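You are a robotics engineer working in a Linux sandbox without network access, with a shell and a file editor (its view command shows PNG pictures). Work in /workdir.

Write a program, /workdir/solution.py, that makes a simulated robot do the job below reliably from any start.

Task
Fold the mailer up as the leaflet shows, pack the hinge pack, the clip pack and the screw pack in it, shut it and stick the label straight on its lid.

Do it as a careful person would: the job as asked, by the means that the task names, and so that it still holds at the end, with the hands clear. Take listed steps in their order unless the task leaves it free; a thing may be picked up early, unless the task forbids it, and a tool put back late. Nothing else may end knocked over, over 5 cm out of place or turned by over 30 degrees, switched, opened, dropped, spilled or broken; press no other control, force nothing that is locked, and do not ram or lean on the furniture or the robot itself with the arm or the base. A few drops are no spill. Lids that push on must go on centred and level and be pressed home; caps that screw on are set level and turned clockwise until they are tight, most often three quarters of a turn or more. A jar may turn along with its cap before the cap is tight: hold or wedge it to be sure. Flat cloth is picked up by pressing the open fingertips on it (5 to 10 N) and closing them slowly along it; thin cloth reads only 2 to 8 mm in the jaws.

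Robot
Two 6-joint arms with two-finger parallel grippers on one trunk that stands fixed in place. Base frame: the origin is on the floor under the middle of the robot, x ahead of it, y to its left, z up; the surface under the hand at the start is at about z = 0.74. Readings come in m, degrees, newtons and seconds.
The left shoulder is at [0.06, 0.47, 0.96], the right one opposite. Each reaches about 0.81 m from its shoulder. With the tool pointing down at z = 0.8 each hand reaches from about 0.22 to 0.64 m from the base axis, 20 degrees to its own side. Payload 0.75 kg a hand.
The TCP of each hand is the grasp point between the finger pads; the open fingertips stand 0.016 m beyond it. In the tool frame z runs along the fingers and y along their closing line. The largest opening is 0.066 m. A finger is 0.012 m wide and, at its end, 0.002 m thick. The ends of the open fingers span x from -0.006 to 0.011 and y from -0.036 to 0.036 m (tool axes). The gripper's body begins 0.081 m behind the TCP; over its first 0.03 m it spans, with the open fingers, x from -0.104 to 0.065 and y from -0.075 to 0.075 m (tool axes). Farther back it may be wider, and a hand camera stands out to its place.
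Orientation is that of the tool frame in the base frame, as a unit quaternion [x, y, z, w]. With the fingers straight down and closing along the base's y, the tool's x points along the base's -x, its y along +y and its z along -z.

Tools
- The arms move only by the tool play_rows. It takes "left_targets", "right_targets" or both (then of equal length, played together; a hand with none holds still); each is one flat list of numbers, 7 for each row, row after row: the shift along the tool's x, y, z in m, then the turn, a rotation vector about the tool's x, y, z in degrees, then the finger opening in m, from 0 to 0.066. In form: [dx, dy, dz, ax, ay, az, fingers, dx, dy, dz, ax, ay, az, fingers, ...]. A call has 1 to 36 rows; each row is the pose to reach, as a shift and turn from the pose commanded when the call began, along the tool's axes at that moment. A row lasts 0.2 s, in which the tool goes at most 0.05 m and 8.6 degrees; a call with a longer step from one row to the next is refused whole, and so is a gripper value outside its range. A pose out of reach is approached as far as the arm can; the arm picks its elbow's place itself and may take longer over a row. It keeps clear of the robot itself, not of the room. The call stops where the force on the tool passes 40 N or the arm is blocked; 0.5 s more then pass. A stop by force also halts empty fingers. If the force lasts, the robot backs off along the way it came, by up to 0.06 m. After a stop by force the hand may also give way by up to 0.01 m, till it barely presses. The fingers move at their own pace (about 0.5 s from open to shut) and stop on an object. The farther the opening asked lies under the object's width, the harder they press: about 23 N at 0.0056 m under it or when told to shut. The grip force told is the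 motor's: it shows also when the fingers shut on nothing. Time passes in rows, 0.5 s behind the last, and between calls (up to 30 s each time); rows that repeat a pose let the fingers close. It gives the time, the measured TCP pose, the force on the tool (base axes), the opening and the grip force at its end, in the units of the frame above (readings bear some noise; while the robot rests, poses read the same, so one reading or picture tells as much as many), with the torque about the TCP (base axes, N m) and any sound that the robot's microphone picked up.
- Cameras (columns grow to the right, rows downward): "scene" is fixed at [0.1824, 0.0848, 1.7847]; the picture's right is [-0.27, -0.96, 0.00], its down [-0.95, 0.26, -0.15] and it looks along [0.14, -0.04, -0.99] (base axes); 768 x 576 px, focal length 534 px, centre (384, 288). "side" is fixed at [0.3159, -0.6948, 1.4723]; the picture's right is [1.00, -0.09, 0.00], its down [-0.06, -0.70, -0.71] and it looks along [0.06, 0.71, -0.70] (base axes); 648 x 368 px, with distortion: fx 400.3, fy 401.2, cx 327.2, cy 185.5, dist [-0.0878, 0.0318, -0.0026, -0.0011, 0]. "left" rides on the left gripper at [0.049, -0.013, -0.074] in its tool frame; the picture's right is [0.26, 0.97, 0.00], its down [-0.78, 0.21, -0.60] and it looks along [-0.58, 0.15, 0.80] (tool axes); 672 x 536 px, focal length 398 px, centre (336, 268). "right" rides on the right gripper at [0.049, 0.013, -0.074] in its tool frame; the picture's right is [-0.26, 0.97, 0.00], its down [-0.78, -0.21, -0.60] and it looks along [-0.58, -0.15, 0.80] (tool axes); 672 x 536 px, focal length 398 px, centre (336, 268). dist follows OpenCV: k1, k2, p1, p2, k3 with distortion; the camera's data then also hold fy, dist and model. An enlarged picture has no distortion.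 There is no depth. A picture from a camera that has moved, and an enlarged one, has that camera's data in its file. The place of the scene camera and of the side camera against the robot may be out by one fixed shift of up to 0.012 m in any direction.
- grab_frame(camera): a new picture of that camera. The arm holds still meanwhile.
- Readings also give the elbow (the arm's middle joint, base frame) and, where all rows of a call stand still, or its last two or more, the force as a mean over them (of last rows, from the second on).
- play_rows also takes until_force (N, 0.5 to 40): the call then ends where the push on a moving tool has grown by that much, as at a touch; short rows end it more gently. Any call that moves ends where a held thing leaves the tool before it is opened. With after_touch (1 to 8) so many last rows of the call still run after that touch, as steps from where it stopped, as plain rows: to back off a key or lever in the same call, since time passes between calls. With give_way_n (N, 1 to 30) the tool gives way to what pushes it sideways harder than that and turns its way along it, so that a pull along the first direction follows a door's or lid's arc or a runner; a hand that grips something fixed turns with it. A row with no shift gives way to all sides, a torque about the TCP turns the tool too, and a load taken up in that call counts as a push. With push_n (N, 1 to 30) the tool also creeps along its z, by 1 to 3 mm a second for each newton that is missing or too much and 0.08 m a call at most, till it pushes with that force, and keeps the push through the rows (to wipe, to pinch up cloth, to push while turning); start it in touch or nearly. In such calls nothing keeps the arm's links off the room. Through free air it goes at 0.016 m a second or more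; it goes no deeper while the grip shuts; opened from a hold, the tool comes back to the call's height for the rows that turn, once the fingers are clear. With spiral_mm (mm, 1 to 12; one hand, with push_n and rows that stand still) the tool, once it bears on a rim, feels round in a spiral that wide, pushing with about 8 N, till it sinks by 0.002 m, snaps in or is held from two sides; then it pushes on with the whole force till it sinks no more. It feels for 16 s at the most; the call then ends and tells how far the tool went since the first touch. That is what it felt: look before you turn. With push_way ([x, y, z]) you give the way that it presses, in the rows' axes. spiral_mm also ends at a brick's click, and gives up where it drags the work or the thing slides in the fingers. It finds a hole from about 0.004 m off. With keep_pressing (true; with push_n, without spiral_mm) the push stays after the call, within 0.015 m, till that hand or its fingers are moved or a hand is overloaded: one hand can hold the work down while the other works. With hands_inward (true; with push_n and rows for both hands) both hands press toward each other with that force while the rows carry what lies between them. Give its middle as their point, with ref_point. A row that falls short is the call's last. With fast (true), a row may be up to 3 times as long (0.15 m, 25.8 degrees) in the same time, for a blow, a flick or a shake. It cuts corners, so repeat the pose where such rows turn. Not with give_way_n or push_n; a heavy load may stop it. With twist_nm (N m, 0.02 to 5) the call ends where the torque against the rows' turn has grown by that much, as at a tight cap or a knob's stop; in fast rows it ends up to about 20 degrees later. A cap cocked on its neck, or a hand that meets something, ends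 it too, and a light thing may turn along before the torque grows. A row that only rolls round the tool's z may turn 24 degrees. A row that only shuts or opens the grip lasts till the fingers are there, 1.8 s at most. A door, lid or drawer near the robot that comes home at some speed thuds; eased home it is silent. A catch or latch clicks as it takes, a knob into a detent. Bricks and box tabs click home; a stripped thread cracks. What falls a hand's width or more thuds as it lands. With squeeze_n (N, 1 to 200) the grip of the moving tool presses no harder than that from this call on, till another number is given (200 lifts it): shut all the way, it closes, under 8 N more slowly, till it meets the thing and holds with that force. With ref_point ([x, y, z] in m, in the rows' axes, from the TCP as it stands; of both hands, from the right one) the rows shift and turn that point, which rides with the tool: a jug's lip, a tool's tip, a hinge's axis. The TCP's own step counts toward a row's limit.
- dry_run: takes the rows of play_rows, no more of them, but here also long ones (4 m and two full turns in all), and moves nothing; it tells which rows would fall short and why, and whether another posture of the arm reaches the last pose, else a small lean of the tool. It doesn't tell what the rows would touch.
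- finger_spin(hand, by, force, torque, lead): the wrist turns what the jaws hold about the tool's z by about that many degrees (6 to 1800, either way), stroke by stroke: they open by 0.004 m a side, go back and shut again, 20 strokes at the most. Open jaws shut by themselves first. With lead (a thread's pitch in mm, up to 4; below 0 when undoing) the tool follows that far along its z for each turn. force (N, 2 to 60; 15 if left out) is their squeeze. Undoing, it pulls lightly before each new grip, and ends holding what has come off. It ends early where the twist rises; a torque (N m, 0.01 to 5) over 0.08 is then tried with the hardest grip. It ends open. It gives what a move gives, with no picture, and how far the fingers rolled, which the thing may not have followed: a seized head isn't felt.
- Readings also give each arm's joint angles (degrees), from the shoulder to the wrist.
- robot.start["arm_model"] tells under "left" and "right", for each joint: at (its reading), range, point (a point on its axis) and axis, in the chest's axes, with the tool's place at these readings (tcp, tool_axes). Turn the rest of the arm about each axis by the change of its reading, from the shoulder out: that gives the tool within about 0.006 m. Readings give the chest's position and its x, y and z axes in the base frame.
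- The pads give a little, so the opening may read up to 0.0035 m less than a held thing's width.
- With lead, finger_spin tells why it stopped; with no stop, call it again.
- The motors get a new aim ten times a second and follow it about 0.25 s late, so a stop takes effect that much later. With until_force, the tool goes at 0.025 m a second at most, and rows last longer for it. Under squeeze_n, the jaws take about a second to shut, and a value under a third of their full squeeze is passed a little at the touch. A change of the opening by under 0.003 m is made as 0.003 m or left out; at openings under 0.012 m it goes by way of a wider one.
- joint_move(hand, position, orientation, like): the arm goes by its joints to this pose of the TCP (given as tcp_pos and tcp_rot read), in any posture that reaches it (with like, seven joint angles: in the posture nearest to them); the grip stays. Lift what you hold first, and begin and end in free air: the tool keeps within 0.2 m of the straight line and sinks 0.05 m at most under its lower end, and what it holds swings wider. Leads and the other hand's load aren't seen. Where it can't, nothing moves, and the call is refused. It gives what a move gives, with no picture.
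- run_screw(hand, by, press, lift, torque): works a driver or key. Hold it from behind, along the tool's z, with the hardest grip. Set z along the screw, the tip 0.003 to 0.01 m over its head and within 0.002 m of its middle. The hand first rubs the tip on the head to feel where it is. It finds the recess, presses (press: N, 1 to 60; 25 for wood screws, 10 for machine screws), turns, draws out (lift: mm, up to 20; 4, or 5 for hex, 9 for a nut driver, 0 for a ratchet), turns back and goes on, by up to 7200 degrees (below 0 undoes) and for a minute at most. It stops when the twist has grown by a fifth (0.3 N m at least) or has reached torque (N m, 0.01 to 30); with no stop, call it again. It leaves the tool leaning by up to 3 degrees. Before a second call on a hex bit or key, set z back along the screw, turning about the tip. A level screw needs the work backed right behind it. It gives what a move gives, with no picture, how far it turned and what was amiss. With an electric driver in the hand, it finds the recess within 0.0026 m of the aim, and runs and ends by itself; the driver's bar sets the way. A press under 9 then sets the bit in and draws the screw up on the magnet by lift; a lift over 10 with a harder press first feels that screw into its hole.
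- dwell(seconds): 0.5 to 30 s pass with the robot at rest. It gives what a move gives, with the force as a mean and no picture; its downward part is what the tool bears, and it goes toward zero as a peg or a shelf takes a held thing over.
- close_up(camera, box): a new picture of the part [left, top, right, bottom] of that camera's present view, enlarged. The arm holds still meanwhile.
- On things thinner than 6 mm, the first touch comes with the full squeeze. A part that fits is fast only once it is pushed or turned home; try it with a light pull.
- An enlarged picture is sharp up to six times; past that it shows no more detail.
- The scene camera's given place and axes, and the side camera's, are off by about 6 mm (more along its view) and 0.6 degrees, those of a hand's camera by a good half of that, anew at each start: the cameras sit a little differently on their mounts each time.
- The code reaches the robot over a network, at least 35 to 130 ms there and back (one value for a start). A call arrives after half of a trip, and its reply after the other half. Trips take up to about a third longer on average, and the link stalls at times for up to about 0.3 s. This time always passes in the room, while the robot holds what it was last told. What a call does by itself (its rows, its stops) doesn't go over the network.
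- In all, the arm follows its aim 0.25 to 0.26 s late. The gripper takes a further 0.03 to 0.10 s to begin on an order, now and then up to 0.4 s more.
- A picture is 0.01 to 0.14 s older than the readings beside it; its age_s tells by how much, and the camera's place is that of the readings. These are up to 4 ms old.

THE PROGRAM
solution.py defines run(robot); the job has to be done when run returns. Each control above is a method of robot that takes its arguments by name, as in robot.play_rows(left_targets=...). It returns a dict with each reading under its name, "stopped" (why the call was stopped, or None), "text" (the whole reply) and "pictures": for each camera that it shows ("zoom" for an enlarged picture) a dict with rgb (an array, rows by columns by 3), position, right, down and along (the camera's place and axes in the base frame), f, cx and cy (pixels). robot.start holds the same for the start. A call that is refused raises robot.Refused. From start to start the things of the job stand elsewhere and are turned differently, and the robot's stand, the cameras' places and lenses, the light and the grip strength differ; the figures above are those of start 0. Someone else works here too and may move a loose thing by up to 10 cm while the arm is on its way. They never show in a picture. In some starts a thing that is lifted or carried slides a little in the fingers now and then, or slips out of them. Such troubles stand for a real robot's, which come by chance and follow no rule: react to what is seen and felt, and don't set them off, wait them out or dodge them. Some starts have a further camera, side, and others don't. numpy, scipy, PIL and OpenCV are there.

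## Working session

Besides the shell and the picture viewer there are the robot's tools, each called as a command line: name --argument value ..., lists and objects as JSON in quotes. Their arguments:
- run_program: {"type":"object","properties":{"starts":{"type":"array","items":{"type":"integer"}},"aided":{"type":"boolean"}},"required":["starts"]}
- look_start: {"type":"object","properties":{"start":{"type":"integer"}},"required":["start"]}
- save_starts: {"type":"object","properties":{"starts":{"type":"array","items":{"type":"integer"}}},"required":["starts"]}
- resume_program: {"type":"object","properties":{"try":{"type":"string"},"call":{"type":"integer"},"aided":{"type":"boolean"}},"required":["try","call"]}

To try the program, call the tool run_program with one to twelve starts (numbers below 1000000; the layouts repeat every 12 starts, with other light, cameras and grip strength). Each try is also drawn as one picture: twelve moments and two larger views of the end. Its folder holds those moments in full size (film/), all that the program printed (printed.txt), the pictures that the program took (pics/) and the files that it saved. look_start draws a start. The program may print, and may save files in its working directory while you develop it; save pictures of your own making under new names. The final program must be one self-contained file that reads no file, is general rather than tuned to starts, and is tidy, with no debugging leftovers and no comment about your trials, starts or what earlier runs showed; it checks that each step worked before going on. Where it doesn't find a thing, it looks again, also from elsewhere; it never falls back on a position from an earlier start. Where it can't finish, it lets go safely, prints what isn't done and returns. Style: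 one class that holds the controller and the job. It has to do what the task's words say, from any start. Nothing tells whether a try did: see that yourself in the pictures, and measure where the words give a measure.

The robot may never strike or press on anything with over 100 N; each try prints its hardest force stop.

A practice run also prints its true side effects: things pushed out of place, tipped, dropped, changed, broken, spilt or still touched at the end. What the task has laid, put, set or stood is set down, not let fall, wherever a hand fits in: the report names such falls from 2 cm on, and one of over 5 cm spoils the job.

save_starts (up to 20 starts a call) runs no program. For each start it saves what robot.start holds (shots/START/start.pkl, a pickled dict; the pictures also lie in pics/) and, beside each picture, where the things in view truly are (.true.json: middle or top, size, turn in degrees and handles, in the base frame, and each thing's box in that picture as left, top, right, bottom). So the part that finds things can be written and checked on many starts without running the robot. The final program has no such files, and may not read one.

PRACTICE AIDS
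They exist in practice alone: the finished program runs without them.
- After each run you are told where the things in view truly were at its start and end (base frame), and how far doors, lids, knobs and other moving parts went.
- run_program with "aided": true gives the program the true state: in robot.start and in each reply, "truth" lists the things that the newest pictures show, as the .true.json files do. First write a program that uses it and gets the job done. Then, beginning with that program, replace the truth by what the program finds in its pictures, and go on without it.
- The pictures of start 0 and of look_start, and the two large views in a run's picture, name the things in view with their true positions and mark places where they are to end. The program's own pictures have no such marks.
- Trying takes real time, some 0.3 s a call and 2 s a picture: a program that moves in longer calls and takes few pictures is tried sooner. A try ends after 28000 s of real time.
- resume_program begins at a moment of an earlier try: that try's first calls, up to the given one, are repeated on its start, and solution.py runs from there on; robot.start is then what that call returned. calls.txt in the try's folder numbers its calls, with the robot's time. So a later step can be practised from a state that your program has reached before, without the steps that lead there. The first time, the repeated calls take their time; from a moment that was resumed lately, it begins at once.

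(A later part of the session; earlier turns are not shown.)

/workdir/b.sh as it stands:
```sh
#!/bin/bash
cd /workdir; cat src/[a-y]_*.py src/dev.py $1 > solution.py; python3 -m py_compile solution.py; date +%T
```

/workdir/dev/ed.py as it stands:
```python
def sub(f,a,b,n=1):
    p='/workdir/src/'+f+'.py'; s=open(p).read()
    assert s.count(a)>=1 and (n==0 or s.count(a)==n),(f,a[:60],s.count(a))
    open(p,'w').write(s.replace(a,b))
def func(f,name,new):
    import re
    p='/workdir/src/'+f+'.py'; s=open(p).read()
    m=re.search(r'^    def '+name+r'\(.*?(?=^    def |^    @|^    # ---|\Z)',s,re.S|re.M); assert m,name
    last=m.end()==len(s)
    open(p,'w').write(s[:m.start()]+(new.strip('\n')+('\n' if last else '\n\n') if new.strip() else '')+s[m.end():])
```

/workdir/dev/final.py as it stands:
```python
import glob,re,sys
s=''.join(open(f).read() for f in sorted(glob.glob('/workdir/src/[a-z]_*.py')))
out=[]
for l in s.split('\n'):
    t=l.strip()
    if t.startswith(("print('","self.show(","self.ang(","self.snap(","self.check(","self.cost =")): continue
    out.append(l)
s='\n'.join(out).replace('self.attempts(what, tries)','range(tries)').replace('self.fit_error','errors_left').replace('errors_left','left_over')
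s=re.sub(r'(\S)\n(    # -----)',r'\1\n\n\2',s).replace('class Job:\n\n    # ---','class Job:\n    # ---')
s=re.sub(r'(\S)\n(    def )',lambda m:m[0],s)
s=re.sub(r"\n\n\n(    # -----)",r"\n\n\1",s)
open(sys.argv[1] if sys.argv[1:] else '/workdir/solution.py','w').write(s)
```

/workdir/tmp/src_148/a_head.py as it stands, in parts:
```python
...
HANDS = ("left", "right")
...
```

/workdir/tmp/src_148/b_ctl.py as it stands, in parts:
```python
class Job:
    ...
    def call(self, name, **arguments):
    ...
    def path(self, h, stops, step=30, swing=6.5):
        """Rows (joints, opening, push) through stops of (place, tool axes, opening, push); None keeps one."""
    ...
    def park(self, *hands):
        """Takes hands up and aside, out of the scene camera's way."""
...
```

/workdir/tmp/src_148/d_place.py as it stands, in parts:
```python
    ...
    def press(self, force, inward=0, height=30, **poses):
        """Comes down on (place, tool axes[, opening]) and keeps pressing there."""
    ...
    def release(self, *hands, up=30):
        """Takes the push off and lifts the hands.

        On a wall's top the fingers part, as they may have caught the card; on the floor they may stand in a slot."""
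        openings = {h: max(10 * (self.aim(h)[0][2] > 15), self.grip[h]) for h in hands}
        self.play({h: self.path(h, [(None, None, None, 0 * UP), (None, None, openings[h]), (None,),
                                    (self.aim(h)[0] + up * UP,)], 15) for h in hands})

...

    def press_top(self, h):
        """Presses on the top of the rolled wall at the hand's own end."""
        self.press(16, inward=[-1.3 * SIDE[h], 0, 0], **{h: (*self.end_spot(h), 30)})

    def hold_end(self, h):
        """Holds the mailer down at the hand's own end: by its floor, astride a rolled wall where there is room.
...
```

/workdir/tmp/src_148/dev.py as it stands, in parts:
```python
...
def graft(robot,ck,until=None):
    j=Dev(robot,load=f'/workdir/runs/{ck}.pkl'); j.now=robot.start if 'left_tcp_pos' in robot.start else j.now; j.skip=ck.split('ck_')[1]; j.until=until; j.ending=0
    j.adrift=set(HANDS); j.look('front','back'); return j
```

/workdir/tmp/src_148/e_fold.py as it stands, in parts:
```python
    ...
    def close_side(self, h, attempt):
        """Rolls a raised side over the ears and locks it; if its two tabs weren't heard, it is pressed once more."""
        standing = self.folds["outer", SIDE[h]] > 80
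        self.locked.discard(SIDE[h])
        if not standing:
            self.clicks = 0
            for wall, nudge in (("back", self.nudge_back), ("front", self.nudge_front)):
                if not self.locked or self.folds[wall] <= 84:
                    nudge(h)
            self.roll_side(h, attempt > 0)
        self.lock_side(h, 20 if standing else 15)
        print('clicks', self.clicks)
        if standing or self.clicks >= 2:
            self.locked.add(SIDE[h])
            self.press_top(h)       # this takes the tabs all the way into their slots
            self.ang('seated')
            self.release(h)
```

```bash
cd /workdir && d=$(ls -d runs/152_start*); cut -c1-210 $d/log.txt; ls $d
```

```text
  #1 look box [0. 6. 1.] 0 tilt 0  Llidwing=12 Low=90 Lwt=79 Rbe=-13 Rfe=-19
     fit 0.993 [389.2 -17.2] -86.7 front=90 back=88
  #2 start box [0. 6. 1.] 0 tilt 0  Lfe=90 Llidwing=12 Low=90 Lwt=79 Rbe=-13 Rfe=-19
~ 588 t=813.6 r p=[ 78.4 -13.1   8.9] e=[ 0.4  0.9 -2.1] F=[0. 0. 0.] op=0
~ 589 t=814.4 r p=[ 79.2 -15.   10. ] e=[ 1.2 -1.  -1. ] F=[0. 0. 0.] op=0
~ 590 t=815.2 r p=[ 78.2 -14.7  11.6] e=[ 0.2 -0.7  0.6] F=[0. 0. 0.] op=0
~ 591 t=816.0 r p=[ 78.4 -13.2  11.6] e=[0.4 0.8 0.6] F=[0. 0. 0.] op=0
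~ 592 t=816.8 r p=[ 77.7 -15.3  10.9] e=[-0.3 -1.3 -0.1] F=[0. 0. 0.] op=0
~ 593 t=818.6 r p=[ 78.1 -14.3   1.3] e=[ 0.1 -0.3 -1.7] F=[  0.   0. -18.] op=0
~ 595 t=821.8 l p=[-85.  -28.1  68.1] e=[ 1.  -0.1 -0.9] F=[0. 0. 0.] op=30 | r p=[ 78.1 -14.3   1.3] e=[ 0.1 -0.3 -1.7] F=[  0.   0. -18.] op=0
~ 596 t=822.6 l p=[-85.3 -26.7  70. ] e=[0.7 1.3 1. ] F=[0. 0. 0.] op=30 | r p=[ 78.2 -14.3   1.3] e=[ 0.2 -0.3 -1.7] F=[  0.   0. -18.] op=0
~ 597 t=823.4 l p=[-86.8 -28.1  69.1] e=[-0.8 -0.1  0.1] F=[0. 0. 0.] op=30 | r p=[ 78.2 -14.3   1.3] e=[ 0.2 -0.3 -1.7] F=[  0.   0. -18.] op=0
~ 598 t=824.2 l p=[-86.8 -29.   67.3] e=[-0.8 -1.  -1.7] F=[0. 0. 0.] op=30 | r p=[ 78.2 -14.3   1.3] e=[ 0.2 -0.3 -1.7] F=[  0.   0. -18.] op=0
~ 599 t=825.0 l p=[-86.8 -28.2  69.9] e=[-0.8 -0.2  0.9] F=[0. 0. 0.] op=30 | r p=[ 78.2 -14.3   1.3] e=[ 0.2 -0.3 -1.7] F=[  0.   0. -18.] op=0
~ 600 t=826.8 l p=[-84.6 -29.9  61.2] e=[ 1.4 -1.9  0.2] F=[  1.3   0.  -16. ] op=29 | r p=[ 78.1 -14.2   1.3] e=[ 0.1 -0.2 -1.7] F=[  0.   0. -18.] op=0
p16 t=826.8 l p=[-84.6 -29.9  61.2] err=[ 1.4 -1.9  0.2] rot=[ 1.9  1.4 -2.4] op=29.1
  #3 p16 box [0. 6. 1.] 0 tilt 0  bw=88 fw=88 Lfe=89 Liw=88 Llidwing=12 Low=89 Lwt=92 Rbe=-13 Rfe=-19
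  #4 dwell box [0. 6. 1.] 0 tilt 0  bw=88 fw=88 Lfe=89 Liw=85 Llidwing=12 Low=90 Lwt=95 Rbe=-13 Rfe=-19
~ 607 t=832.4 l p=[-84.8 -31.   91.6] e=[ 1.2 -3.   0.6] F=[0. 0. 0.] op=30 | r p=[ 78.2 -14.3   1.3] e=[ 0.2 -0.3 -1.7] F=[  0.   0. -18.] op=0
  #5 rel box [0. 6. 2.] 0 tilt 0  bw=88 fw=88 Lfe=90 Liw=86 Llidwing=12 Low=90 Lwt=95 Rbe=-13 Rfe=-19
~ 611 t=834.6 l p=[-85.7 -32.2  68.5] e=[ 0.3 -4.2 -0.5] F=[0. 0. 0.] op=30 | r p=[ 78.2 -14.3   1.3] e=[ 0.2 -0.3 -1.7] F=[  0.   0. -18.] op=0
~ 612 t=835.4 l p=[-87.2 -27.3  68.5] e=[-1.2  0.7 -0.5] F=[0. 0. 0.] op=30 | r p=[ 78.2 -14.3   1.3] e=[ 0.2 -0.3 -1.7] F=[  0.   0. -18.] op=0
~ 613 t=836.2 l p=[-85.8 -26.5  69.5] e=[0.2 1.5 0.5] F=[0. 0. 0.] op=30 | r p=[ 78.2 -14.3   1.3] e=[ 0.2 -0.3 -1.7] F=[  0.   0. -18.] op=0
~ 614 t=837.0 l p=[-85.2 -28.   68.9] e=[ 0.8 -0.  -0.1] F=[0. 0. 0.] op=30 | r p=[ 78.2 -14.3   1.3] e=[ 0.2 -0.3 -1.7] F=[  0.   0. -18.] op=0
~ 615 t=837.8 l p=[-86.3 -28.4  68.3] e=[-0.3 -0.4 -0.7] F=[0. 0. 0.] op=30 | r p=[ 78.2 -14.3   1.3] e=[ 0.2 -0.3 -1.7] F=[  0.   0. -18.] op=0
~ 616 t=839.8 l p=[-84.2 -29.3  60.6] e=[ 1.8 -1.3 -0.4] F=[  1.3   0.  -22. ] op=29 | r p=[ 78.1 -14.2   1.2] e=[ 0.1 -0.2 -1.8] F=[  0.   0. -18.] op=0
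p22 t=839.8 l p=[-84.2 -29.3  60.6] err=[ 1.8 -1.3 -0.4] rot=[ 2.7  2.  -3. ] op=29.0
  #6 p22 box [0. 6. 2.] 0 tilt 0  bw=88 fw=88 Lfe=89 Liw=85 Llidwing=12 Low=90 Lwt=95 Rbe=-13 Rfe=-19
~ 620 t=842.7 l p=[-82.8 -28.5  91.4] e=[ 3.2 -0.5  0.4] F=[0. 0. 0.] op=30 | r p=[ 78.2 -14.4   1.3] e=[ 0.2 -0.4 -1.7] F=[  0.   0. -18.] op=0
  #7 rel box [0. 6. 2.] 0 tilt 0  bw=88 fw=88 Lfe=90 Liw=85 Llidwing=12 Low=90 Lwt=95 Rbe=-13 Rfe=-19
~ 623 t=845.3 r p=[ 78.6 -13.   34.4] e=[0.6 1.  1.4] F=[0. 0. 0.] op=0
  #8 end box [0. 7. 2.] 0 tilt 0  Lfe=90 Llidwing=12 Low=90 Lwt=95 Rbe=-13 Rfe=-19
calls.txt
film
film.png
g001_front_back.pkl
log.txt
pics
printed.txt
s001_front_back.png
s002_start_left.png
s002_start_scene.png
s002_start_side.png
s003_p16_left.png
s003_p16_scene.png
s003_p16_side.png
s004_dwell_scene.png
s004_dwell_side.png
s005_rel_scene.png
s005_rel_side.png
s006_p22_left.png
s006_p22_scene.png
s006_p22_side.png
s007_rel_scene.png
s007_rel_side.png
s008_end_scene.png
s008_end_side.png
solution.py
```

```bash
cd /workdir && python3 - <<'E'
import sys
sys.path.insert(0,'dev')
from ed import *
sub('d_place','''    def press_top(self, h):
        """Presses on the top of the rolled wall at the hand's own end."""
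        self.press(16, inward''','''    def press_top(self, h, force=16):
        """Presses on the top of the rolled wall at the hand's own end."""
        self.press(force, inward''')
sub('e_fold','''            self.press_top(h)       # this takes the tabs all the way into their slots
''','''            self.press_top(h, 21)       # this takes the tabs all the way into their slots
            self.call("dwell", seconds=3)
''')
E
diff -r src tmp/src_148
cat > dev/e90.py <<'E'
def main(robot):
    j=graft(robot,'150_start250/ck_the_right_ears0'); j.skip=None
    j.hold_end('right')
    j.press_top('left',21); j.ang('p21')
    j.call('dwell',seconds=3); j.ang('dwell')
    j.release('left'); j.ang('rel')
    j.release('right'); j.park(*HANDS); j.ang('end')
E
./b.sh dev/e90.py
```

```text
diff -r src/d_place.py tmp/src_148/d_place.py
95c95
<     def press_top(self, h, force=16):
---
>     def press_top(self, h):
97c97
<         self.press(force, inward=[-1.3 * SIDE[h], 0, 0], **{h: (*self.end_spot(h), 30)})
---
>         self.press(16, inward=[-1.3 * SIDE[h], 0, 0], **{h: (*self.end_spot(h), 30)})
diff -r src/e_fold.py tmp/src_148/e_fold.py
290,291c290
<             self.press_top(h, 21)       # this takes the tabs all the way into their slots
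<             self.call("dwell", seconds=3)
---
>             self.press_top(h)       # this takes the tabs all the way into their slots
11:12:23
```

resume_program --try "149_start250" --call 523 --aided true

```text
start 250: the program ran to its end; ended at 836 s after 25 calls; force stops 0; side effects: none; picture: runs/153_start250/film.png
truly, at the start (base frame, m): mailer middle [0.409, -0.11, 0.741], turned 58.0 degrees; hinge pack middle [0.45, 0.251, 0.748], turned -151.0 degrees; mailer inside top [0.406, -0.108, 0.743], turned 58.0 degrees; clip pack middle [0.342, 0.339, 0.748], turned -58.0 degrees; screw pack middle [0.627, 0.353, 0.748], turned -71.0 degrees; label middle [0.432, -0.352, 0.815], turned -99.0 degrees; mailer back wall middle [0.339, -0.067, 0.741], turned to -0.0 degrees (shut 90.0, open 0.0); mailer lid middle [0.272, -0.025, 0.741], turned to -0.0 degrees (shut 90.0, open 0.0); mailer right lid wing middle [0.327, 0.066, 0.741], turned to 0.0 degrees (shut 90.0, open 0.0); mailer left back ear middle [0.278, -0.169, 0.741], turned to 0.0 degrees (shut 90.0, open 0.0); mailer left outer wall middle [0.343, -0.217, 0.741], turned to -0.0 degrees (shut 90.0, open 0.0); mailer left lid wing middle [0.215, -0.116, 0.741], turned to 0.0 degrees (shut 90.0, open 0.0); mailer right back ear middle [0.403, 0.033, 0.741], turned to 0.0 degrees (shut 90.0, open 0.0); mailer front wall middle [0.478, -0.153, 0.741], turned to 0.0 degrees (shut 90.0, open 0.0); mailer right outer wall middle [0.475, -0.003, 0.741], turned to -0.0 degrees (shut 90.0, open 0.0); mailer left wall top middle [0.326, -0.243, 0.741], turned to 0.0 degrees (shut 90.0, open 0.0)
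truly, at the end (base frame, m): mailer middle [0.395, -0.017, 0.741], turned -87.0 degrees; hinge pack middle [0.505, 0.293, 0.748], turned -151.0 degrees; mailer inside top [0.399, -0.017, 0.743], turned -87.0 degrees; clip pack middle [0.342, 0.339, 0.748], turned -58.0 degrees; screw pack middle [0.627, 0.353, 0.748], turned -71.0 degrees; label middle [0.432, -0.352, 0.815], turned -99.0 degrees; label feeder middle [0.472, -0.358, 0.777], turned -99.0 degrees; mailer right inner wall middle [0.406, -0.204, 0.742], turned to 0.5 degrees (shut 90.0, open 0.0); mailer right front ear middle [0.339, -0.138, 0.767], turned to -19.2 degrees (shut 90.0, open 0.0); mailer right wall top middle [0.404, -0.174, 0.742], turned to -0.5 degrees (shut 90.0, open 0.0); mailer right lid wing middle [0.459, -0.121, 0.85], turned to 0.1 degrees (shut 90.0, open 0.0); mailer left lid wing middle [0.442, 0.092, 0.85], turned to 11.7 degrees (shut 90.0, open 0.0); mailer right outer wall middle [0.402, -0.143, 0.742], turned to 0.1 degrees (shut 90.0, open 0.0); mailer right back ear middle [0.462, -0.132, 0.767], turned to -12.8 degrees (shut 90.0, open 0.0); mailer left wall top middle [0.389, 0.078, 0.796], turned to 93.5 degrees (shut 90.0, open 0.0); mailer left front ear middle [0.358, 0.076, 0.768], turned to 89.4 degrees (shut 90.0, open 0.0)
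truly, parts that move: mailer back wall turns from 90 (shut) to 0 (open) degrees: -0 at the start, -0 to 88 on the way, 88 at the end; mailer lid turns from 90 (shut) to 0 (open) degrees: -0 at the start, -0.2 to -0 on the way, -0.2 at the end; mailer right lid wing turns from 90 (shut) to 0 (open) degrees: 0 at the start, 0 to 0.1 on the way, 0.1 at the end; mailer left back ear turns from 90 (shut) to 0 (open) degrees: 0 at the start, 0 to 0 on the way, 0 at the end; mailer left outer wall turns from 90 (shut) to 0 (open) degrees: -0 at the start, -0 to 89.6 on the way, 89.5 at the end; mailer left lid wing turns from 90 (shut) to 0 (open) degrees: 0 at the start, 0 to 11.7 on the way, 11.7 at the end; mailer right back ear turns from 90 (shut) to 0 (open) degrees: 0 at the start, -12.8 to 0 on the way, -12.8 at the end; mailer front wall turns from 90 (shut) to 0 (open) degrees: 0 at the start, 0 to 88.1 on the way, 88.1 at the end
```

```bash
cd /workdir && d=$(ls -d runs/153_start*); grep -v '^~' $d/log.txt | cut -c1-210; python3 dev/final.py; cp solution.py tmp/final_154.py; rm -rf tmp/src_154; cp -r src tmp/src_154; diff solution.py tmp/final_149.py
```

```text
  #1 look box [0. 6. 1.] 0 tilt 0  Llidwing=12 Low=90 Lwt=79 Rbe=-13 Rfe=-19
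     fit 0.993 [389.2 -17.2] -86.7 front=90 back=88
  #2 p21 box [0. 6. 1.] 0 tilt 0  fw=88 Lfe=89 Liw=85 Llidwing=12 Low=89 Lwt=95 Rbe=-13 Rfe=-19
  #3 dwell box [0. 6. 1.] 0 tilt 0  fw=88 Lfe=89 Liw=85 Llidwing=12 Low=90 Lwt=95 Rbe=-13 Rfe=-19
  #4 rel box [0. 6. 1.] 0 tilt 0  fw=88 Lfe=89 Liw=86 Llidwing=12 Low=90 Lwt=94 Rbe=-13 Rfe=-19
  #5 end box [0. 6. 1.] 0 tilt 0  Lfe=89 Llidwing=12 Low=90 Lwt=94 Rbe=-13 Rfe=-19
1147c1147
<     def press_top(self, h, force=16):
---
>     def press_top(self, h):
1149c1149
<         self.press(force, inward=[-1.3 * SIDE[h], 0, 0], **{h: (*self.end_spot(h), 30)})
---
>         self.press(16, inward=[-1.3 * SIDE[h], 0, 0], **{h: (*self.end_spot(h), 30)})
1468,1469c1468
<             self.press_top(h, 21)       # this takes the tabs all the way into their slots
<             self.call("dwell", seconds=3)
---
>             self.press_top(h)       # this takes the tabs all the way into their slots
```

run_program --starts '[251,252,253,254,255,256,257,258,259,260,261,262]' --aided false

```text
start 251: the program ran to its end; ended at 1351 s after 772 calls; force stops 0; side effects: none; picture: runs/154_start251/film.png
truly, at the start (base frame, m): mailer middle [0.342, 0.01, 0.741], turned -81.0 degrees; hinge pack middle [0.405, 0.233, 0.748], turned 148.0 degrees; mailer inside top [0.346, 0.011, 0.743], turned -81.0 degrees; clip pack middle [0.309, 0.279, 0.748], turned -5.0 degrees; screw pack middle [0.574, 0.427, 0.748], turned 124.0 degrees; label middle [0.455, -0.428, 0.815], turned -66.0 degrees; mailer right front ear middle [0.282, -0.12, 0.741], turned to -0.0 degrees (shut 90.0, open 0.0); mailer front wall middle [0.262, -0.003, 0.741], turned to -0.0 degrees (shut 90.0, open 0.0); mailer right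 outer wall middle [0.362, -0.114, 0.741], turned to -0.0 degrees (shut 90.0, open 0.0); mailer left inner wall middle [0.313, 0.195, 0.741], turned to 0.0 degrees (shut 90.0, open 0.0); mailer right wall top middle [0.367, -0.145, 0.741], turned to 0.0 degrees (shut 90.0, open 0.0); mailer left wall top middle [0.317, 0.165, 0.741], turned to 0.0 degrees (shut 90.0, open 0.0); mailer right inner wall middle [0.371, -0.175, 0.741], turned to 0.0 degrees (shut 90.0, open 0.0); mailer left outer wall middle [0.322, 0.134, 0.741], turned to -0.0 degrees (shut 90.0, open 0.0); mailer right back ear middle [0.44, -0.095, 0.741], turned to 0.0 degrees (shut 90.0, open 0.0); mailer left back ear middle [0.403, 0.14, 0.741], turned to 0.0 degrees (shut 90.0, open 0.0)
truly, at the end (base frame, m): mailer middle [0.383, 0.041, 0.741], turned -85.0 degrees; hinge pack middle [0.398, -0.003, 0.751], turned 5.0 degrees; mailer inside top [0.387, 0.042, 0.743], turned -85.0 degrees; clip pack middle [0.383, 0.096, 0.751], turned -176.0 degrees; screw pack middle [0.388, 0.048, 0.751], turned -175.0 degrees; label middle [0.386, 0.021, 0.796], turned -86.0 degrees; label feeder middle [0.492, -0.411, 0.777], turned -66.0 degrees; mailer left wall top middle [0.375, 0.136, 0.796], turned to 93.4 degrees (shut 90.0, open 0.0); mailer left front ear middle [0.344, 0.133, 0.768], turned to 89.5 degrees (shut 90.0, open 0.0); mailer left outer wall middle [0.375, 0.14, 0.769], turned to 89.5 degrees (shut 90.0, open 0.0); mailer left inner wall middle [0.375, 0.132, 0.769], turned to 85.9 degrees (shut 90.0, open 0.0); mailer left lid wing middle [0.377, 0.125, 0.774], turned to 99.8 degrees (shut 90.0, open 0.0); mailer left back ear middle [0.405, 0.139, 0.767], turned to 89.5 degrees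 (shut 90.0, open 0.0); mailer right wall top middle [0.392, -0.053, 0.796], turned to 93.7 degrees (shut 90.0, open 0.0); mailer right front ear middle [0.361, -0.056, 0.768], turned to 89.5 degrees (shut 90.0, open 0.0); mailer right outer wall middle [0.392, -0.057, 0.769], turned to 89.5 degrees (shut 90.0, open 0.0)
truly, parts that move: mailer right front ear turns from 90 (shut) to 0 (open) degrees: -0 at the start, -53.6 to 159.3 on the way, 89.5 at the end; mailer front wall turns from 90 (shut) to 0 (open) degrees: -0 at the start, -0 to 153.3 on the way, 89.4 at the end; mailer right outer wall turns from 90 (shut) to 0 (open) degrees: -0 at the start, -0 to 90.6 on the way, 89.5 at the end; mailer left inner wall turns from 90 (shut) to 0 (open) degrees: 0 at the start, 0 to 109 on the way, 85.9 at the end; mailer right wall top turns from 90 (shut) to 0 (open) degrees: 0 at the start, -0.6 to 99 on the way, 93.7 at the end; mailer left wall top turns from 90 (shut) to 0 (open) degrees: 0 at the start, 0 to 98.5 on the way, 93.4 at the end; mailer right inner wall turns from 90 (shut) to 0 (open) degrees: 0 at the start, 0 to 108.9 on the way, 85.6 at the end; mailer left outer wall turns from 90 (shut) to 0 (open) degrees: -0 at the start, -0 to 94.1 on the way, 89.5 at the end
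The mailer is folded, packed, shut and labelled.

start 252: the program ran to its end; ended at 1310 s after 767 calls; force stops 0; side effects: none; picture: runs/154_start252/film.png
truly, at the start (base frame, m): mailer middle [0.317, 0.055, 0.741], turned -78.0 degrees; hinge pack middle [0.272, 0.342, 0.748], turned -142.0 degrees; mailer inside top [0.321, 0.055, 0.743], turned -78.0 degrees; clip pack middle [0.572, 0.273, 0.748], turned -105.0 degrees; screw pack middle [0.392, 0.307, 0.748], turned 17.0 degrees; label middle [0.462, -0.352, 0.815], turned -79.0 degrees; mailer right front ear middle [0.263, -0.078, 0.741], turned to -0.0 degrees (shut 90.0, open 0.0); mailer right outer wall middle [0.343, -0.069, 0.741], turned to -0.0 degrees (shut 90.0, open 0.0); mailer right wall top middle [0.35, -0.099, 0.741], turned to 0.0 degrees (shut 90.0, open 0.0); mailer front wall middle [0.238, 0.038, 0.741], turned to 0.0 degrees (shut 90.0, open 0.0); mailer right inner wall middle [0.356, -0.128, 0.741], turned to 0.0 degrees (shut 90.0, open 0.0); mailer left lid wing middle [0.454, 0.193, 0.741], turned to 0.0 degrees (shut 90.0, open 0.0); mailer left back ear middle [0.371, 0.187, 0.741], turned to 0.0 degrees (shut 90.0, open 0.0); mailer right back ear middle [0.42, -0.045, 0.741], turned to 0.0 degrees (shut 90.0, open 0.0); mailer left inner wall middle [0.278, 0.238, 0.741], turned to 0.0 degrees (shut 90.0, open 0.0); mailer back wall middle [0.397, 0.072, 0.741], turned to -0.0 degrees (shut 90.0, open 0.0)
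truly, at the end (base frame, m): mailer middle [0.379, 0.041, 0.741], turned -87.0 degrees; hinge pack middle [0.39, -0.005, 0.751], turned 3.0 degrees; mailer inside top [0.383, 0.041, 0.743], turned -87.0 degrees; clip pack middle [0.384, 0.095, 0.751], turned -178.0 degrees; screw pack middle [0.385, 0.046, 0.751], turned 2.0 degrees; label middle [0.382, 0.019, 0.796], turned -87.0 degrees; label feeder middle [0.501, -0.344, 0.777], turned -79.0 degrees; mailer left wall top middle [0.374, 0.136, 0.796], turned to 93.2 degrees (shut 90.0, open 0.0); mailer left front ear middle [0.343, 0.134, 0.768], turned to 89.5 degrees (shut 90.0, open 0.0); mailer left outer wall middle [0.374, 0.139, 0.769], turned to 89.5 degrees (shut 90.0, open 0.0); mailer left inner wall middle [0.374, 0.132, 0.769], turned to 86.1 degrees (shut 90.0, open 0.0); mailer left lid wing middle [0.375, 0.125, 0.774], turned to 98.1 degrees (shut 90.0, open 0.0); mailer left back ear middle [0.404, 0.137, 0.767], turned to 89.5 degrees (shut 90.0, open 0.0); mailer right wall top middle [0.383, -0.054, 0.796], turned to 94.3 degrees (shut 90.0, open 0.0); mailer lid middle [0.379, 0.041, 0.794], turned to 91.5 degrees (shut 90.0, open 0.0); mailer right front ear middle [0.353, -0.056, 0.768], turned to 89.5 degrees (shut 90.0, open 0.0)
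truly, parts that move: mailer right front ear turns from 90 (shut) to 0 (open) degrees: -0 at the start, -64.8 to 164.7 on the way, 89.5 at the end; mailer right outer wall turns from 90 (shut) to 0 (open) degrees: -0 at the start, -0 to 90.5 on the way, 89.5 at the end; mailer right wall top turns from 90 (shut) to 0 (open) degrees: 0 at the start, -0.7 to 95.8 on the way, 94.3 at the end; mailer front wall turns from 90 (shut) to 0 (open) degrees: 0 at the start, 0 to 156.7 on the way, 89.4 at the end; mailer right inner wall turns from 90 (shut) to 0 (open) degrees: 0 at the start, 0 to 109.2 on the way, 85 at the end; mailer left lid wing turns from 90 (shut) to 0 (open) degrees: 0 at the start, -0.4 to 164.8 on the way, 98.1 at the end; mailer left back ear turns from 90 (shut) to 0 (open) degrees: 0 at the start, -22.5 to 137.5 on the way, 89.5 at the end; mailer right back ear turns from 90 (shut) to 0 (open) degrees: 0 at the start, -22.5 to 149.2 on the way, 89.5 at the end
The mailer is folded, packed, shut and labelled.

start 253: the program ran to its end; ended at 1450 s after 834 calls; force stops 0; side effects: none; picture: runs/154_start253/film.png
truly, at the start (base frame, m): mailer middle [0.378, -0.066, 0.741], turned -108.0 degrees; hinge pack middle [0.285, 0.295, 0.748], turned 98.0 degrees; mailer inside top [0.382, -0.067, 0.743], turned -108.0 degrees; clip pack middle [0.409, 0.444, 0.748], turned 17.0 degrees; screw pack middle [0.445, 0.286, 0.748], turned 161.0 degrees; label middle [0.438, -0.335, 0.815], turned -117.0 degrees; mailer right outer wall middle [0.339, -0.186, 0.741], turned to -0.0 degrees (shut 90.0, open 0.0); mailer front wall middle [0.301, -0.041, 0.741], turned to 0.0 degrees (shut 90.0, open 0.0); mailer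 right front ear middle [0.265, -0.154, 0.741], turned to -0.0 degrees (shut 90.0, open 0.0); mailer right wall top middle [0.33, -0.215, 0.741], turned to 0.0 degrees (shut 90.0, open 0.0); mailer back wall middle [0.456, -0.092, 0.741], turned to -0.0 degrees (shut 90.0, open 0.0); mailer right back ear middle [0.418, -0.204, 0.741], turned to 0.0 degrees (shut 90.0, open 0.0); mailer right inner wall middle [0.32, -0.244, 0.741], turned to 0.0 degrees (shut 90.0, open 0.0); mailer left inner wall middle [0.436, 0.112, 0.741], turned to 0.0 degrees (shut 90.0, open 0.0); mailer left front ear middle [0.339, 0.071, 0.741], turned to -0.0 degrees (shut 90.0, open 0.0); mailer left outer wall middle [0.417, 0.054, 0.741], turned to -0.0 degrees (shut 90.0, open 0.0)
truly, at the end (base frame, m): mailer middle [0.388, 0.041, 0.741], turned -90.0 degrees; hinge pack middle [0.393, -0.007, 0.751], turned 2.0 degrees; mailer inside top [0.392, 0.041, 0.743], turned -90.0 degrees; clip pack middle [0.39, 0.094, 0.751], turned 179.0 degrees; screw pack middle [0.394, 0.045, 0.751], turned 1.0 degrees; label middle [0.387, 0.021, 0.796], turned -90.0 degrees; label feeder middle [0.474, -0.354, 0.777], turned -117.0 degrees; mailer left wall top middle [0.388, 0.136, 0.796], turned to 94.6 degrees (shut 90.0, open 0.0); mailer left front ear middle [0.357, 0.136, 0.768], turned to 89.5 degrees (shut 90.0, open 0.0); mailer left outer wall middle [0.388, 0.139, 0.769], turned to 89.5 degrees (shut 90.0, open 0.0); mailer left inner wall middle [0.388, 0.132, 0.769], turned to 84.7 degrees (shut 90.0, open 0.0); mailer left lid wing middle [0.389, 0.126, 0.774], turned to 94.5 degrees (shut 90.0, open 0.0); mailer left back ear middle [0.418, 0.136, 0.767], turned to 89.5 degrees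 (shut 90.0, open 0.0); mailer right wall top middle [0.389, -0.054, 0.796], turned to 93.6 degrees (shut 90.0, open 0.0); mailer right front ear middle [0.358, -0.054, 0.768], turned to 89.5 degrees (shut 90.0, open 0.0); mailer right outer wall middle [0.389, -0.058, 0.769], turned to 89.5 degrees (shut 90.0, open 0.0)
truly, parts that move: mailer right outer wall turns from 90 (shut) to 0 (open) degrees: -0 at the start, -0 to 90.5 on the way, 89.5 at the end; mailer front wall turns from 90 (shut) to 0 (open) degrees: 0 at the start, 0 to 150.2 on the way, 89.4 at the end; mailer right front ear turns from 90 (shut) to 0 (open) degrees: -0 at the start, -42 to 154 on the way, 89.5 at the end; mailer right wall top turns from 90 (shut) to 0 (open) degrees: 0 at the start, -0.7 to 98.9 on the way, 93.6 at the end; mailer back wall turns from 90 (shut) to 0 (open) degrees: -0 at the start, -0 to 146.5 on the way, 91.1 at the end; mailer right back ear turns from 90 (shut) to 0 (open) degrees: 0 at the start, -24.4 to 164.7 on the way, 89.5 at the end; mailer right inner wall turns from 90 (shut) to 0 (open) degrees: 0 at the start, 0 to 108.9 on the way, 85.7 at the end; mailer left inner wall turns from 90 (shut) to 0 (open) degrees: 0 at the start, 0 to 108.9 on the way, 84.7 at the end
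Trouble with the left ears: a hand fell short of its way
The mailer is folded, packed, shut and labelled.

start 254: the program ran to its end; ended at 1302 s after 765 calls; force stops 0; side effects: none; picture: runs/154_start254/film.png
truly, at the start (base frame, m): mailer middle [0.362, 0.025, 0.741], turned -60.0 degrees; hinge pack middle [0.578, 0.421, 0.748], turned 56.0 degrees; mailer inside top [0.366, 0.027, 0.743], turned -60.0 degrees; clip pack middle [0.495, 0.289, 0.748], turned 142.0 degrees; screw pack middle [0.389, 0.27, 0.748], turned 108.0 degrees; label middle [0.368, -0.345, 0.815], turned -82.0 degrees; mailer left lid wing middle [0.45, 0.199, 0.741], turned to 0.0 degrees (shut 90.0, open 0.0); mailer front wall middle [0.292, -0.016, 0.741], turned to 0.0 degrees (shut 90.0, open 0.0); mailer left back ear middle [0.373, 0.168, 0.741], turned to 0.0 degrees (shut 90.0, open 0.0); mailer right front ear middle [0.352, -0.118, 0.741], turned to -0.0 degrees (shut 90.0, open 0.0); mailer left front ear middle [0.234, 0.088, 0.741], turned to -0.0 degrees (shut 90.0, open 0.0); mailer right outer wall middle [0.425, -0.084, 0.741], turned to -0.0 degrees (shut 90.0, open 0.0); mailer left inner wall middle [0.269, 0.187, 0.741], turned to 0.0 degrees (shut 90.0, open 0.0); mailer left wall top middle [0.284, 0.161, 0.741], turned to 0.0 degrees (shut 90.0, open 0.0); mailer right wall top middle [0.44, -0.111, 0.741], turned to 0.0 degrees (shut 90.0, open 0.0); mailer left outer wall middle [0.299, 0.134, 0.741], turned to -0.0 degrees (shut 90.0, open 0.0)
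truly, at the end (base frame, m): mailer middle [0.394, 0.039, 0.741], turned -90.0 degrees; hinge pack middle [0.399, -0.009, 0.751], turned 1.0 degrees; mailer inside top [0.398, 0.039, 0.743], turned -90.0 degrees; clip pack middle [0.397, 0.091, 0.751], turned 0.0 degrees; screw pack middle [0.398, 0.042, 0.751], turned 0.0 degrees; label middle [0.396, 0.016, 0.796], turned -90.0 degrees; label feeder middle [0.408, -0.34, 0.777], turned -82.0 degrees; mailer left wall top middle [0.394, 0.134, 0.796], turned to 94.6 degrees (shut 90.0, open 0.0); mailer left front ear middle [0.363, 0.134, 0.768], turned to 89.5 degrees (shut 90.0, open 0.0); mailer left outer wall middle [0.394, 0.137, 0.769], turned to 89.5 degrees (shut 90.0, open 0.0); mailer left inner wall middle [0.394, 0.13, 0.769], turned to 84.6 degrees (shut 90.0, open 0.0); mailer left lid wing middle [0.394, 0.123, 0.774], turned to 97.8 degrees (shut 90.0, open 0.0); mailer left back ear middle [0.424, 0.134, 0.767], turned to 89.5 degrees (shut 90.0, open 0.0); mailer right wall top middle [0.393, -0.057, 0.796], turned to 94.5 degrees (shut 90.0, open 0.0); mailer right front ear middle [0.363, -0.056, 0.768], turned to 89.5 degrees (shut 90.0, open 0.0); mailer right outer wall middle [0.393, -0.06, 0.769], turned to 89.5 degrees (shut 90.0, open 0.0)
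truly, parts that move: mailer left lid wing turns from 90 (shut) to 0 (open) degrees: 0 at the start, -0.4 to 165.3 on the way, 97.8 at the end; mailer front wall turns from 90 (shut) to 0 (open) degrees: 0 at the start, 0 to 153.7 on the way, 89.4 at the end; mailer left back ear turns from 90 (shut) to 0 (open) degrees: 0 at the start, -24.5 to 142.3 on the way, 89.5 at the end; mailer right front ear turns from 90 (shut) to 0 (open) degrees: -0 at the start, -54.8 to 157.9 on the way, 89.5 at the end; mailer left front ear turns from 90 (shut) to 0 (open) degrees: -0 at the start, -54.8 to 151.5 on the way, 89.5 at the end; mailer right outer wall turns from 90 (shut) to 0 (open) degrees: -0 at the start, -0 to 90.4 on the way, 89.5 at the end; mailer left inner wall turns from 90 (shut) to 0 (open) degrees: 0 at the start, 0 to 109.2 on the way, 84.6 at the end; mailer left wall top turns from 90 (shut) to 0 (open) degrees: 0 at the start, 0 to 98.3 on the way, 94.6 at the end
The mailer is folded, packed, shut and labelled.

start 255: the program ran to its end; ended at 1252 s after 723 calls; force stops 0; side effects: none; picture: runs/154_start255/film.png
truly, at the start (base frame, m): mailer middle [0.374, 0.008, 0.741], turned -57.0 degrees; hinge pack middle [0.638, 0.41, 0.748], turned 112.0 degrees; mailer inside top [0.378, 0.01, 0.743], turned -57.0 degrees; clip pack middle [0.365, 0.407, 0.748], turned 64.0 degrees; screw pack middle [0.53, 0.456, 0.748], turned 45.0 degrees; label middle [0.515, -0.35, 0.815], turned -95.0 degrees; mailer front wall middle [0.306, -0.036, 0.741], turned to -0.0 degrees (shut 90.0, open 0.0); mailer left front ear middle [0.243, 0.064, 0.741], turned to -0.0 degrees (shut 90.0, open 0.0); mailer left outer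 wall middle [0.306, 0.114, 0.741], turned to -0.0 degrees (shut 90.0, open 0.0); mailer right front ear middle [0.371, -0.135, 0.741], turned to -0.0 degrees (shut 90.0, open 0.0); mailer left wall top middle [0.289, 0.14, 0.741], turned to 0.0 degrees (shut 90.0, open 0.0); mailer back wall middle [0.443, 0.053, 0.741], turned to -0.0 degrees (shut 90.0, open 0.0); mailer right outer wall middle [0.443, -0.097, 0.741], turned to -0.0 degrees (shut 90.0, open 0.0); mailer left inner wall middle [0.272, 0.165, 0.741], turned to 0.0 degrees (shut 90.0, open 0.0); mailer left back ear middle [0.377, 0.151, 0.741], turned to 0.0 degrees (shut 90.0, open 0.0); mailer right wall top middle [0.459, -0.123, 0.741], turned to 0.0 degrees (shut 90.0, open 0.0)
truly, at the end (base frame, m): mailer middle [0.389, 0.047, 0.741], turned -89.0 degrees; hinge pack middle [0.392, 0.001, 0.751], turned -179.0 degrees; mailer inside top [0.393, 0.047, 0.743], turned -89.0 degrees; clip pack middle [0.388, 0.097, 0.751], turned 1.0 degrees; screw pack middle [0.393, 0.05, 0.751], turned 2.0 degrees; label middle [0.389, 0.027, 0.796], turned -89.0 degrees; label feeder middle [0.555, -0.354, 0.777], turned -95.0 degrees; mailer left wall top middle [0.386, 0.142, 0.796], turned to 93.9 degrees (shut 90.0, open 0.0); mailer left front ear middle [0.356, 0.141, 0.768], turned to 89.5 degrees (shut 90.0, open 0.0); mailer left outer wall middle [0.386, 0.145, 0.769], turned to 89.5 degrees (shut 90.0, open 0.0); mailer left inner wall middle [0.387, 0.138, 0.769], turned to 85.3 degrees (shut 90.0, open 0.0); mailer left lid wing middle [0.387, 0.132, 0.774], turned to 94.2 degrees (shut 90.0, open 0.0); mailer left back ear middle [0.416, 0.143, 0.767], turned to 89.5 degrees (shut 90.0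, open 0.0); mailer right wall top middle [0.391, -0.048, 0.796], turned to 94.2 degrees (shut 90.0, open 0.0); mailer lid middle [0.389, 0.047, 0.794], turned to 91.4 degrees (shut 90.0, open 0.0); mailer right front ear middle [0.36, -0.049, 0.768], turned to 89.5 degrees (shut 90.0, open 0.0)
truly, parts that move: mailer front wall turns from 90 (shut) to 0 (open) degrees: -0 at the start, -0 to 152.3 on the way, 89.4 at the end; mailer left front ear turns from 90 (shut) to 0 (open) degrees: -0 at the start, -49.9 to 152.6 on the way, 89.5 at the end; mailer left outer wall turns from 90 (shut) to 0 (open) degrees: -0 at the start, -0 to 93.2 on the way, 89.5 at the end; mailer right front ear turns from 90 (shut) to 0 (open) degrees: -0 at the start, -49.9 to 158.7 on the way, 89.5 at the end; mailer left wall top turns from 90 (shut) to 0 (open) degrees: 0 at the start, 0 to 98.3 on the way, 93.9 at the end; mailer back wall turns from 90 (shut) to 0 (open) degrees: -0 at the start, -0 to 142.2 on the way, 91.1 at the end; mailer right outer wall turns from 90 (shut) to 0 (open) degrees: -0 at the start, -0 to 90.5 on the way, 89.5 at the end; mailer left inner wall turns from 90 (shut) to 0 (open) degrees: 0 at the start, -1.1 to 106.4 on the way, 85.3 at the end
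The mailer is folded, packed, shut and labelled.

start 256: the program ran to its end; ended at 1439 s after 864 calls; force stops 0; side effects: none; picture: runs/154_start256/film.png
truly, at the start (base frame, m): mailer middle [0.445, 0.052, 0.741], turned 132.0 degrees; hinge pack middle [0.326, 0.297, 0.748], turned 48.0 degrees; mailer inside top [0.442, 0.049, 0.743], turned 132.0 degrees; clip pack middle [0.466, 0.257, 0.748], turned -32.0 degrees; screw pack middle [0.52, 0.369, 0.748], turned -151.0 degrees; label middle [0.499, -0.4, 0.815], turned -89.0 degrees; mailer right front ear middle [0.425, 0.194, 0.741], turned to -0.0 degrees (shut 90.0, open 0.0); mailer lid middle [0.324, -0.056, 0.741], turned to -0.0 degrees (shut 90.0, open 0.0); mailer left lid wing middle [0.395, -0.136, 0.741], turned to 0.0 degrees (shut 90.0, open 0.0); mailer tuck flap middle [0.268, -0.107, 0.741], turned to -0.0 degrees (shut 90.0, open 0.0); mailer right wall top middle [0.34, 0.169, 0.741], turned to 0.0 degrees (shut 90.0, open 0.0); mailer right inner wall middle [0.32, 0.191, 0.741], turned to 0.0 degrees (shut 90.0, open 0.0); mailer right outer wall middle [0.361, 0.146, 0.741], turned to -0.0 degrees (shut 90.0, open 0.0); mailer back wall middle [0.384, -0.003, 0.741], turned to -0.0 degrees (shut 90.0, open 0.0); mailer left back ear middle [0.464, -0.09, 0.741], turned to 0.0 degrees (shut 90.0, open 0.0); mailer right lid wing middle [0.252, 0.023, 0.741], turned to 0.0 degrees (shut 90.0, open 0.0)
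truly, at the end (base frame, m): mailer middle [0.385, 0.051, 0.741], turned -86.0 degrees; hinge pack middle [0.396, 0.004, 0.751], turned 6.0 degrees; mailer inside top [0.389, 0.051, 0.743], turned -86.0 degrees; clip pack middle [0.39, 0.103, 0.751], turned -177.0 degrees; screw pack middle [0.394, 0.055, 0.751], turned -175.0 degrees; label middle [0.385, 0.031, 0.796], turned -86.0 degrees; label feeder middle [0.539, -0.399, 0.777], turned -89.0 degrees; mailer left wall top middle [0.378, 0.146, 0.796], turned to 94.1 degrees (shut 90.0, open 0.0); mailer left front ear middle [0.347, 0.144, 0.768], turned to 89.5 degrees (shut 90.0, open 0.0); mailer left outer wall middle [0.377, 0.149, 0.769], turned to 89.5 degrees (shut 90.0, open 0.0); mailer left inner wall middle [0.378, 0.142, 0.769], turned to 85.2 degrees (shut 90.0, open 0.0); mailer left lid wing middle [0.379, 0.135, 0.774], turned to 97.5 degrees (shut 90.0, open 0.0); mailer left back ear middle [0.407, 0.148, 0.767], turned to 89.5 degrees (shut 90.0, open 0.0); mailer right wall top middle [0.392, -0.044, 0.796], turned to 93.7 degrees (shut 90.0, open 0.0); mailer lid middle [0.385, 0.051, 0.794], turned to 91.3 degrees (shut 90.0, open 0.0); mailer right front ear middle [0.361, -0.046, 0.768], turned to 89.5 degrees (shut 90.0, open 0.0)
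truly, parts that move: mailer right front ear turns from 90 (shut) to 0 (open) degrees: -0 at the start, -51.6 to 155.5 on the way, 89.5 at the end; mailer lid turns from 90 (shut) to 0 (open) degrees: -0 at the start, -4.6 to 91.3 on the way, 91.3 at the end; mailer left lid wing turns from 90 (shut) to 0 (open) degrees: 0 at the start, 0 to 166.9 on the way, 97.5 at the end; mailer tuck flap turns from 90 (shut) to 0 (open) degrees: -0 at the start, -0 to 116 on the way, 88.2 at the end; mailer right wall top turns from 90 (shut) to 0 (open) degrees: 0 at the start, -0.6 to 99 on the way, 93.7 at the end; mailer right inner wall turns from 90 (shut) to 0 (open) degrees: 0 at the start, 0 to 108.6 on the way, 85.6 at the end; mailer right outer wall turns from 90 (shut) to 0 (open) degrees: -0 at the start, -0 to 90.5 on the way, 89.5 at the end; mailer back wall turns from 90 (shut) to 0 (open) degrees: -0 at the start, -0.1 to 142.5 on the way, 91.2 at the end
Trouble with making room: the hinge pack has been moved
Trouble with the left ears: a hand fell short of its way
The mailer is folded, packed, shut and labelled.

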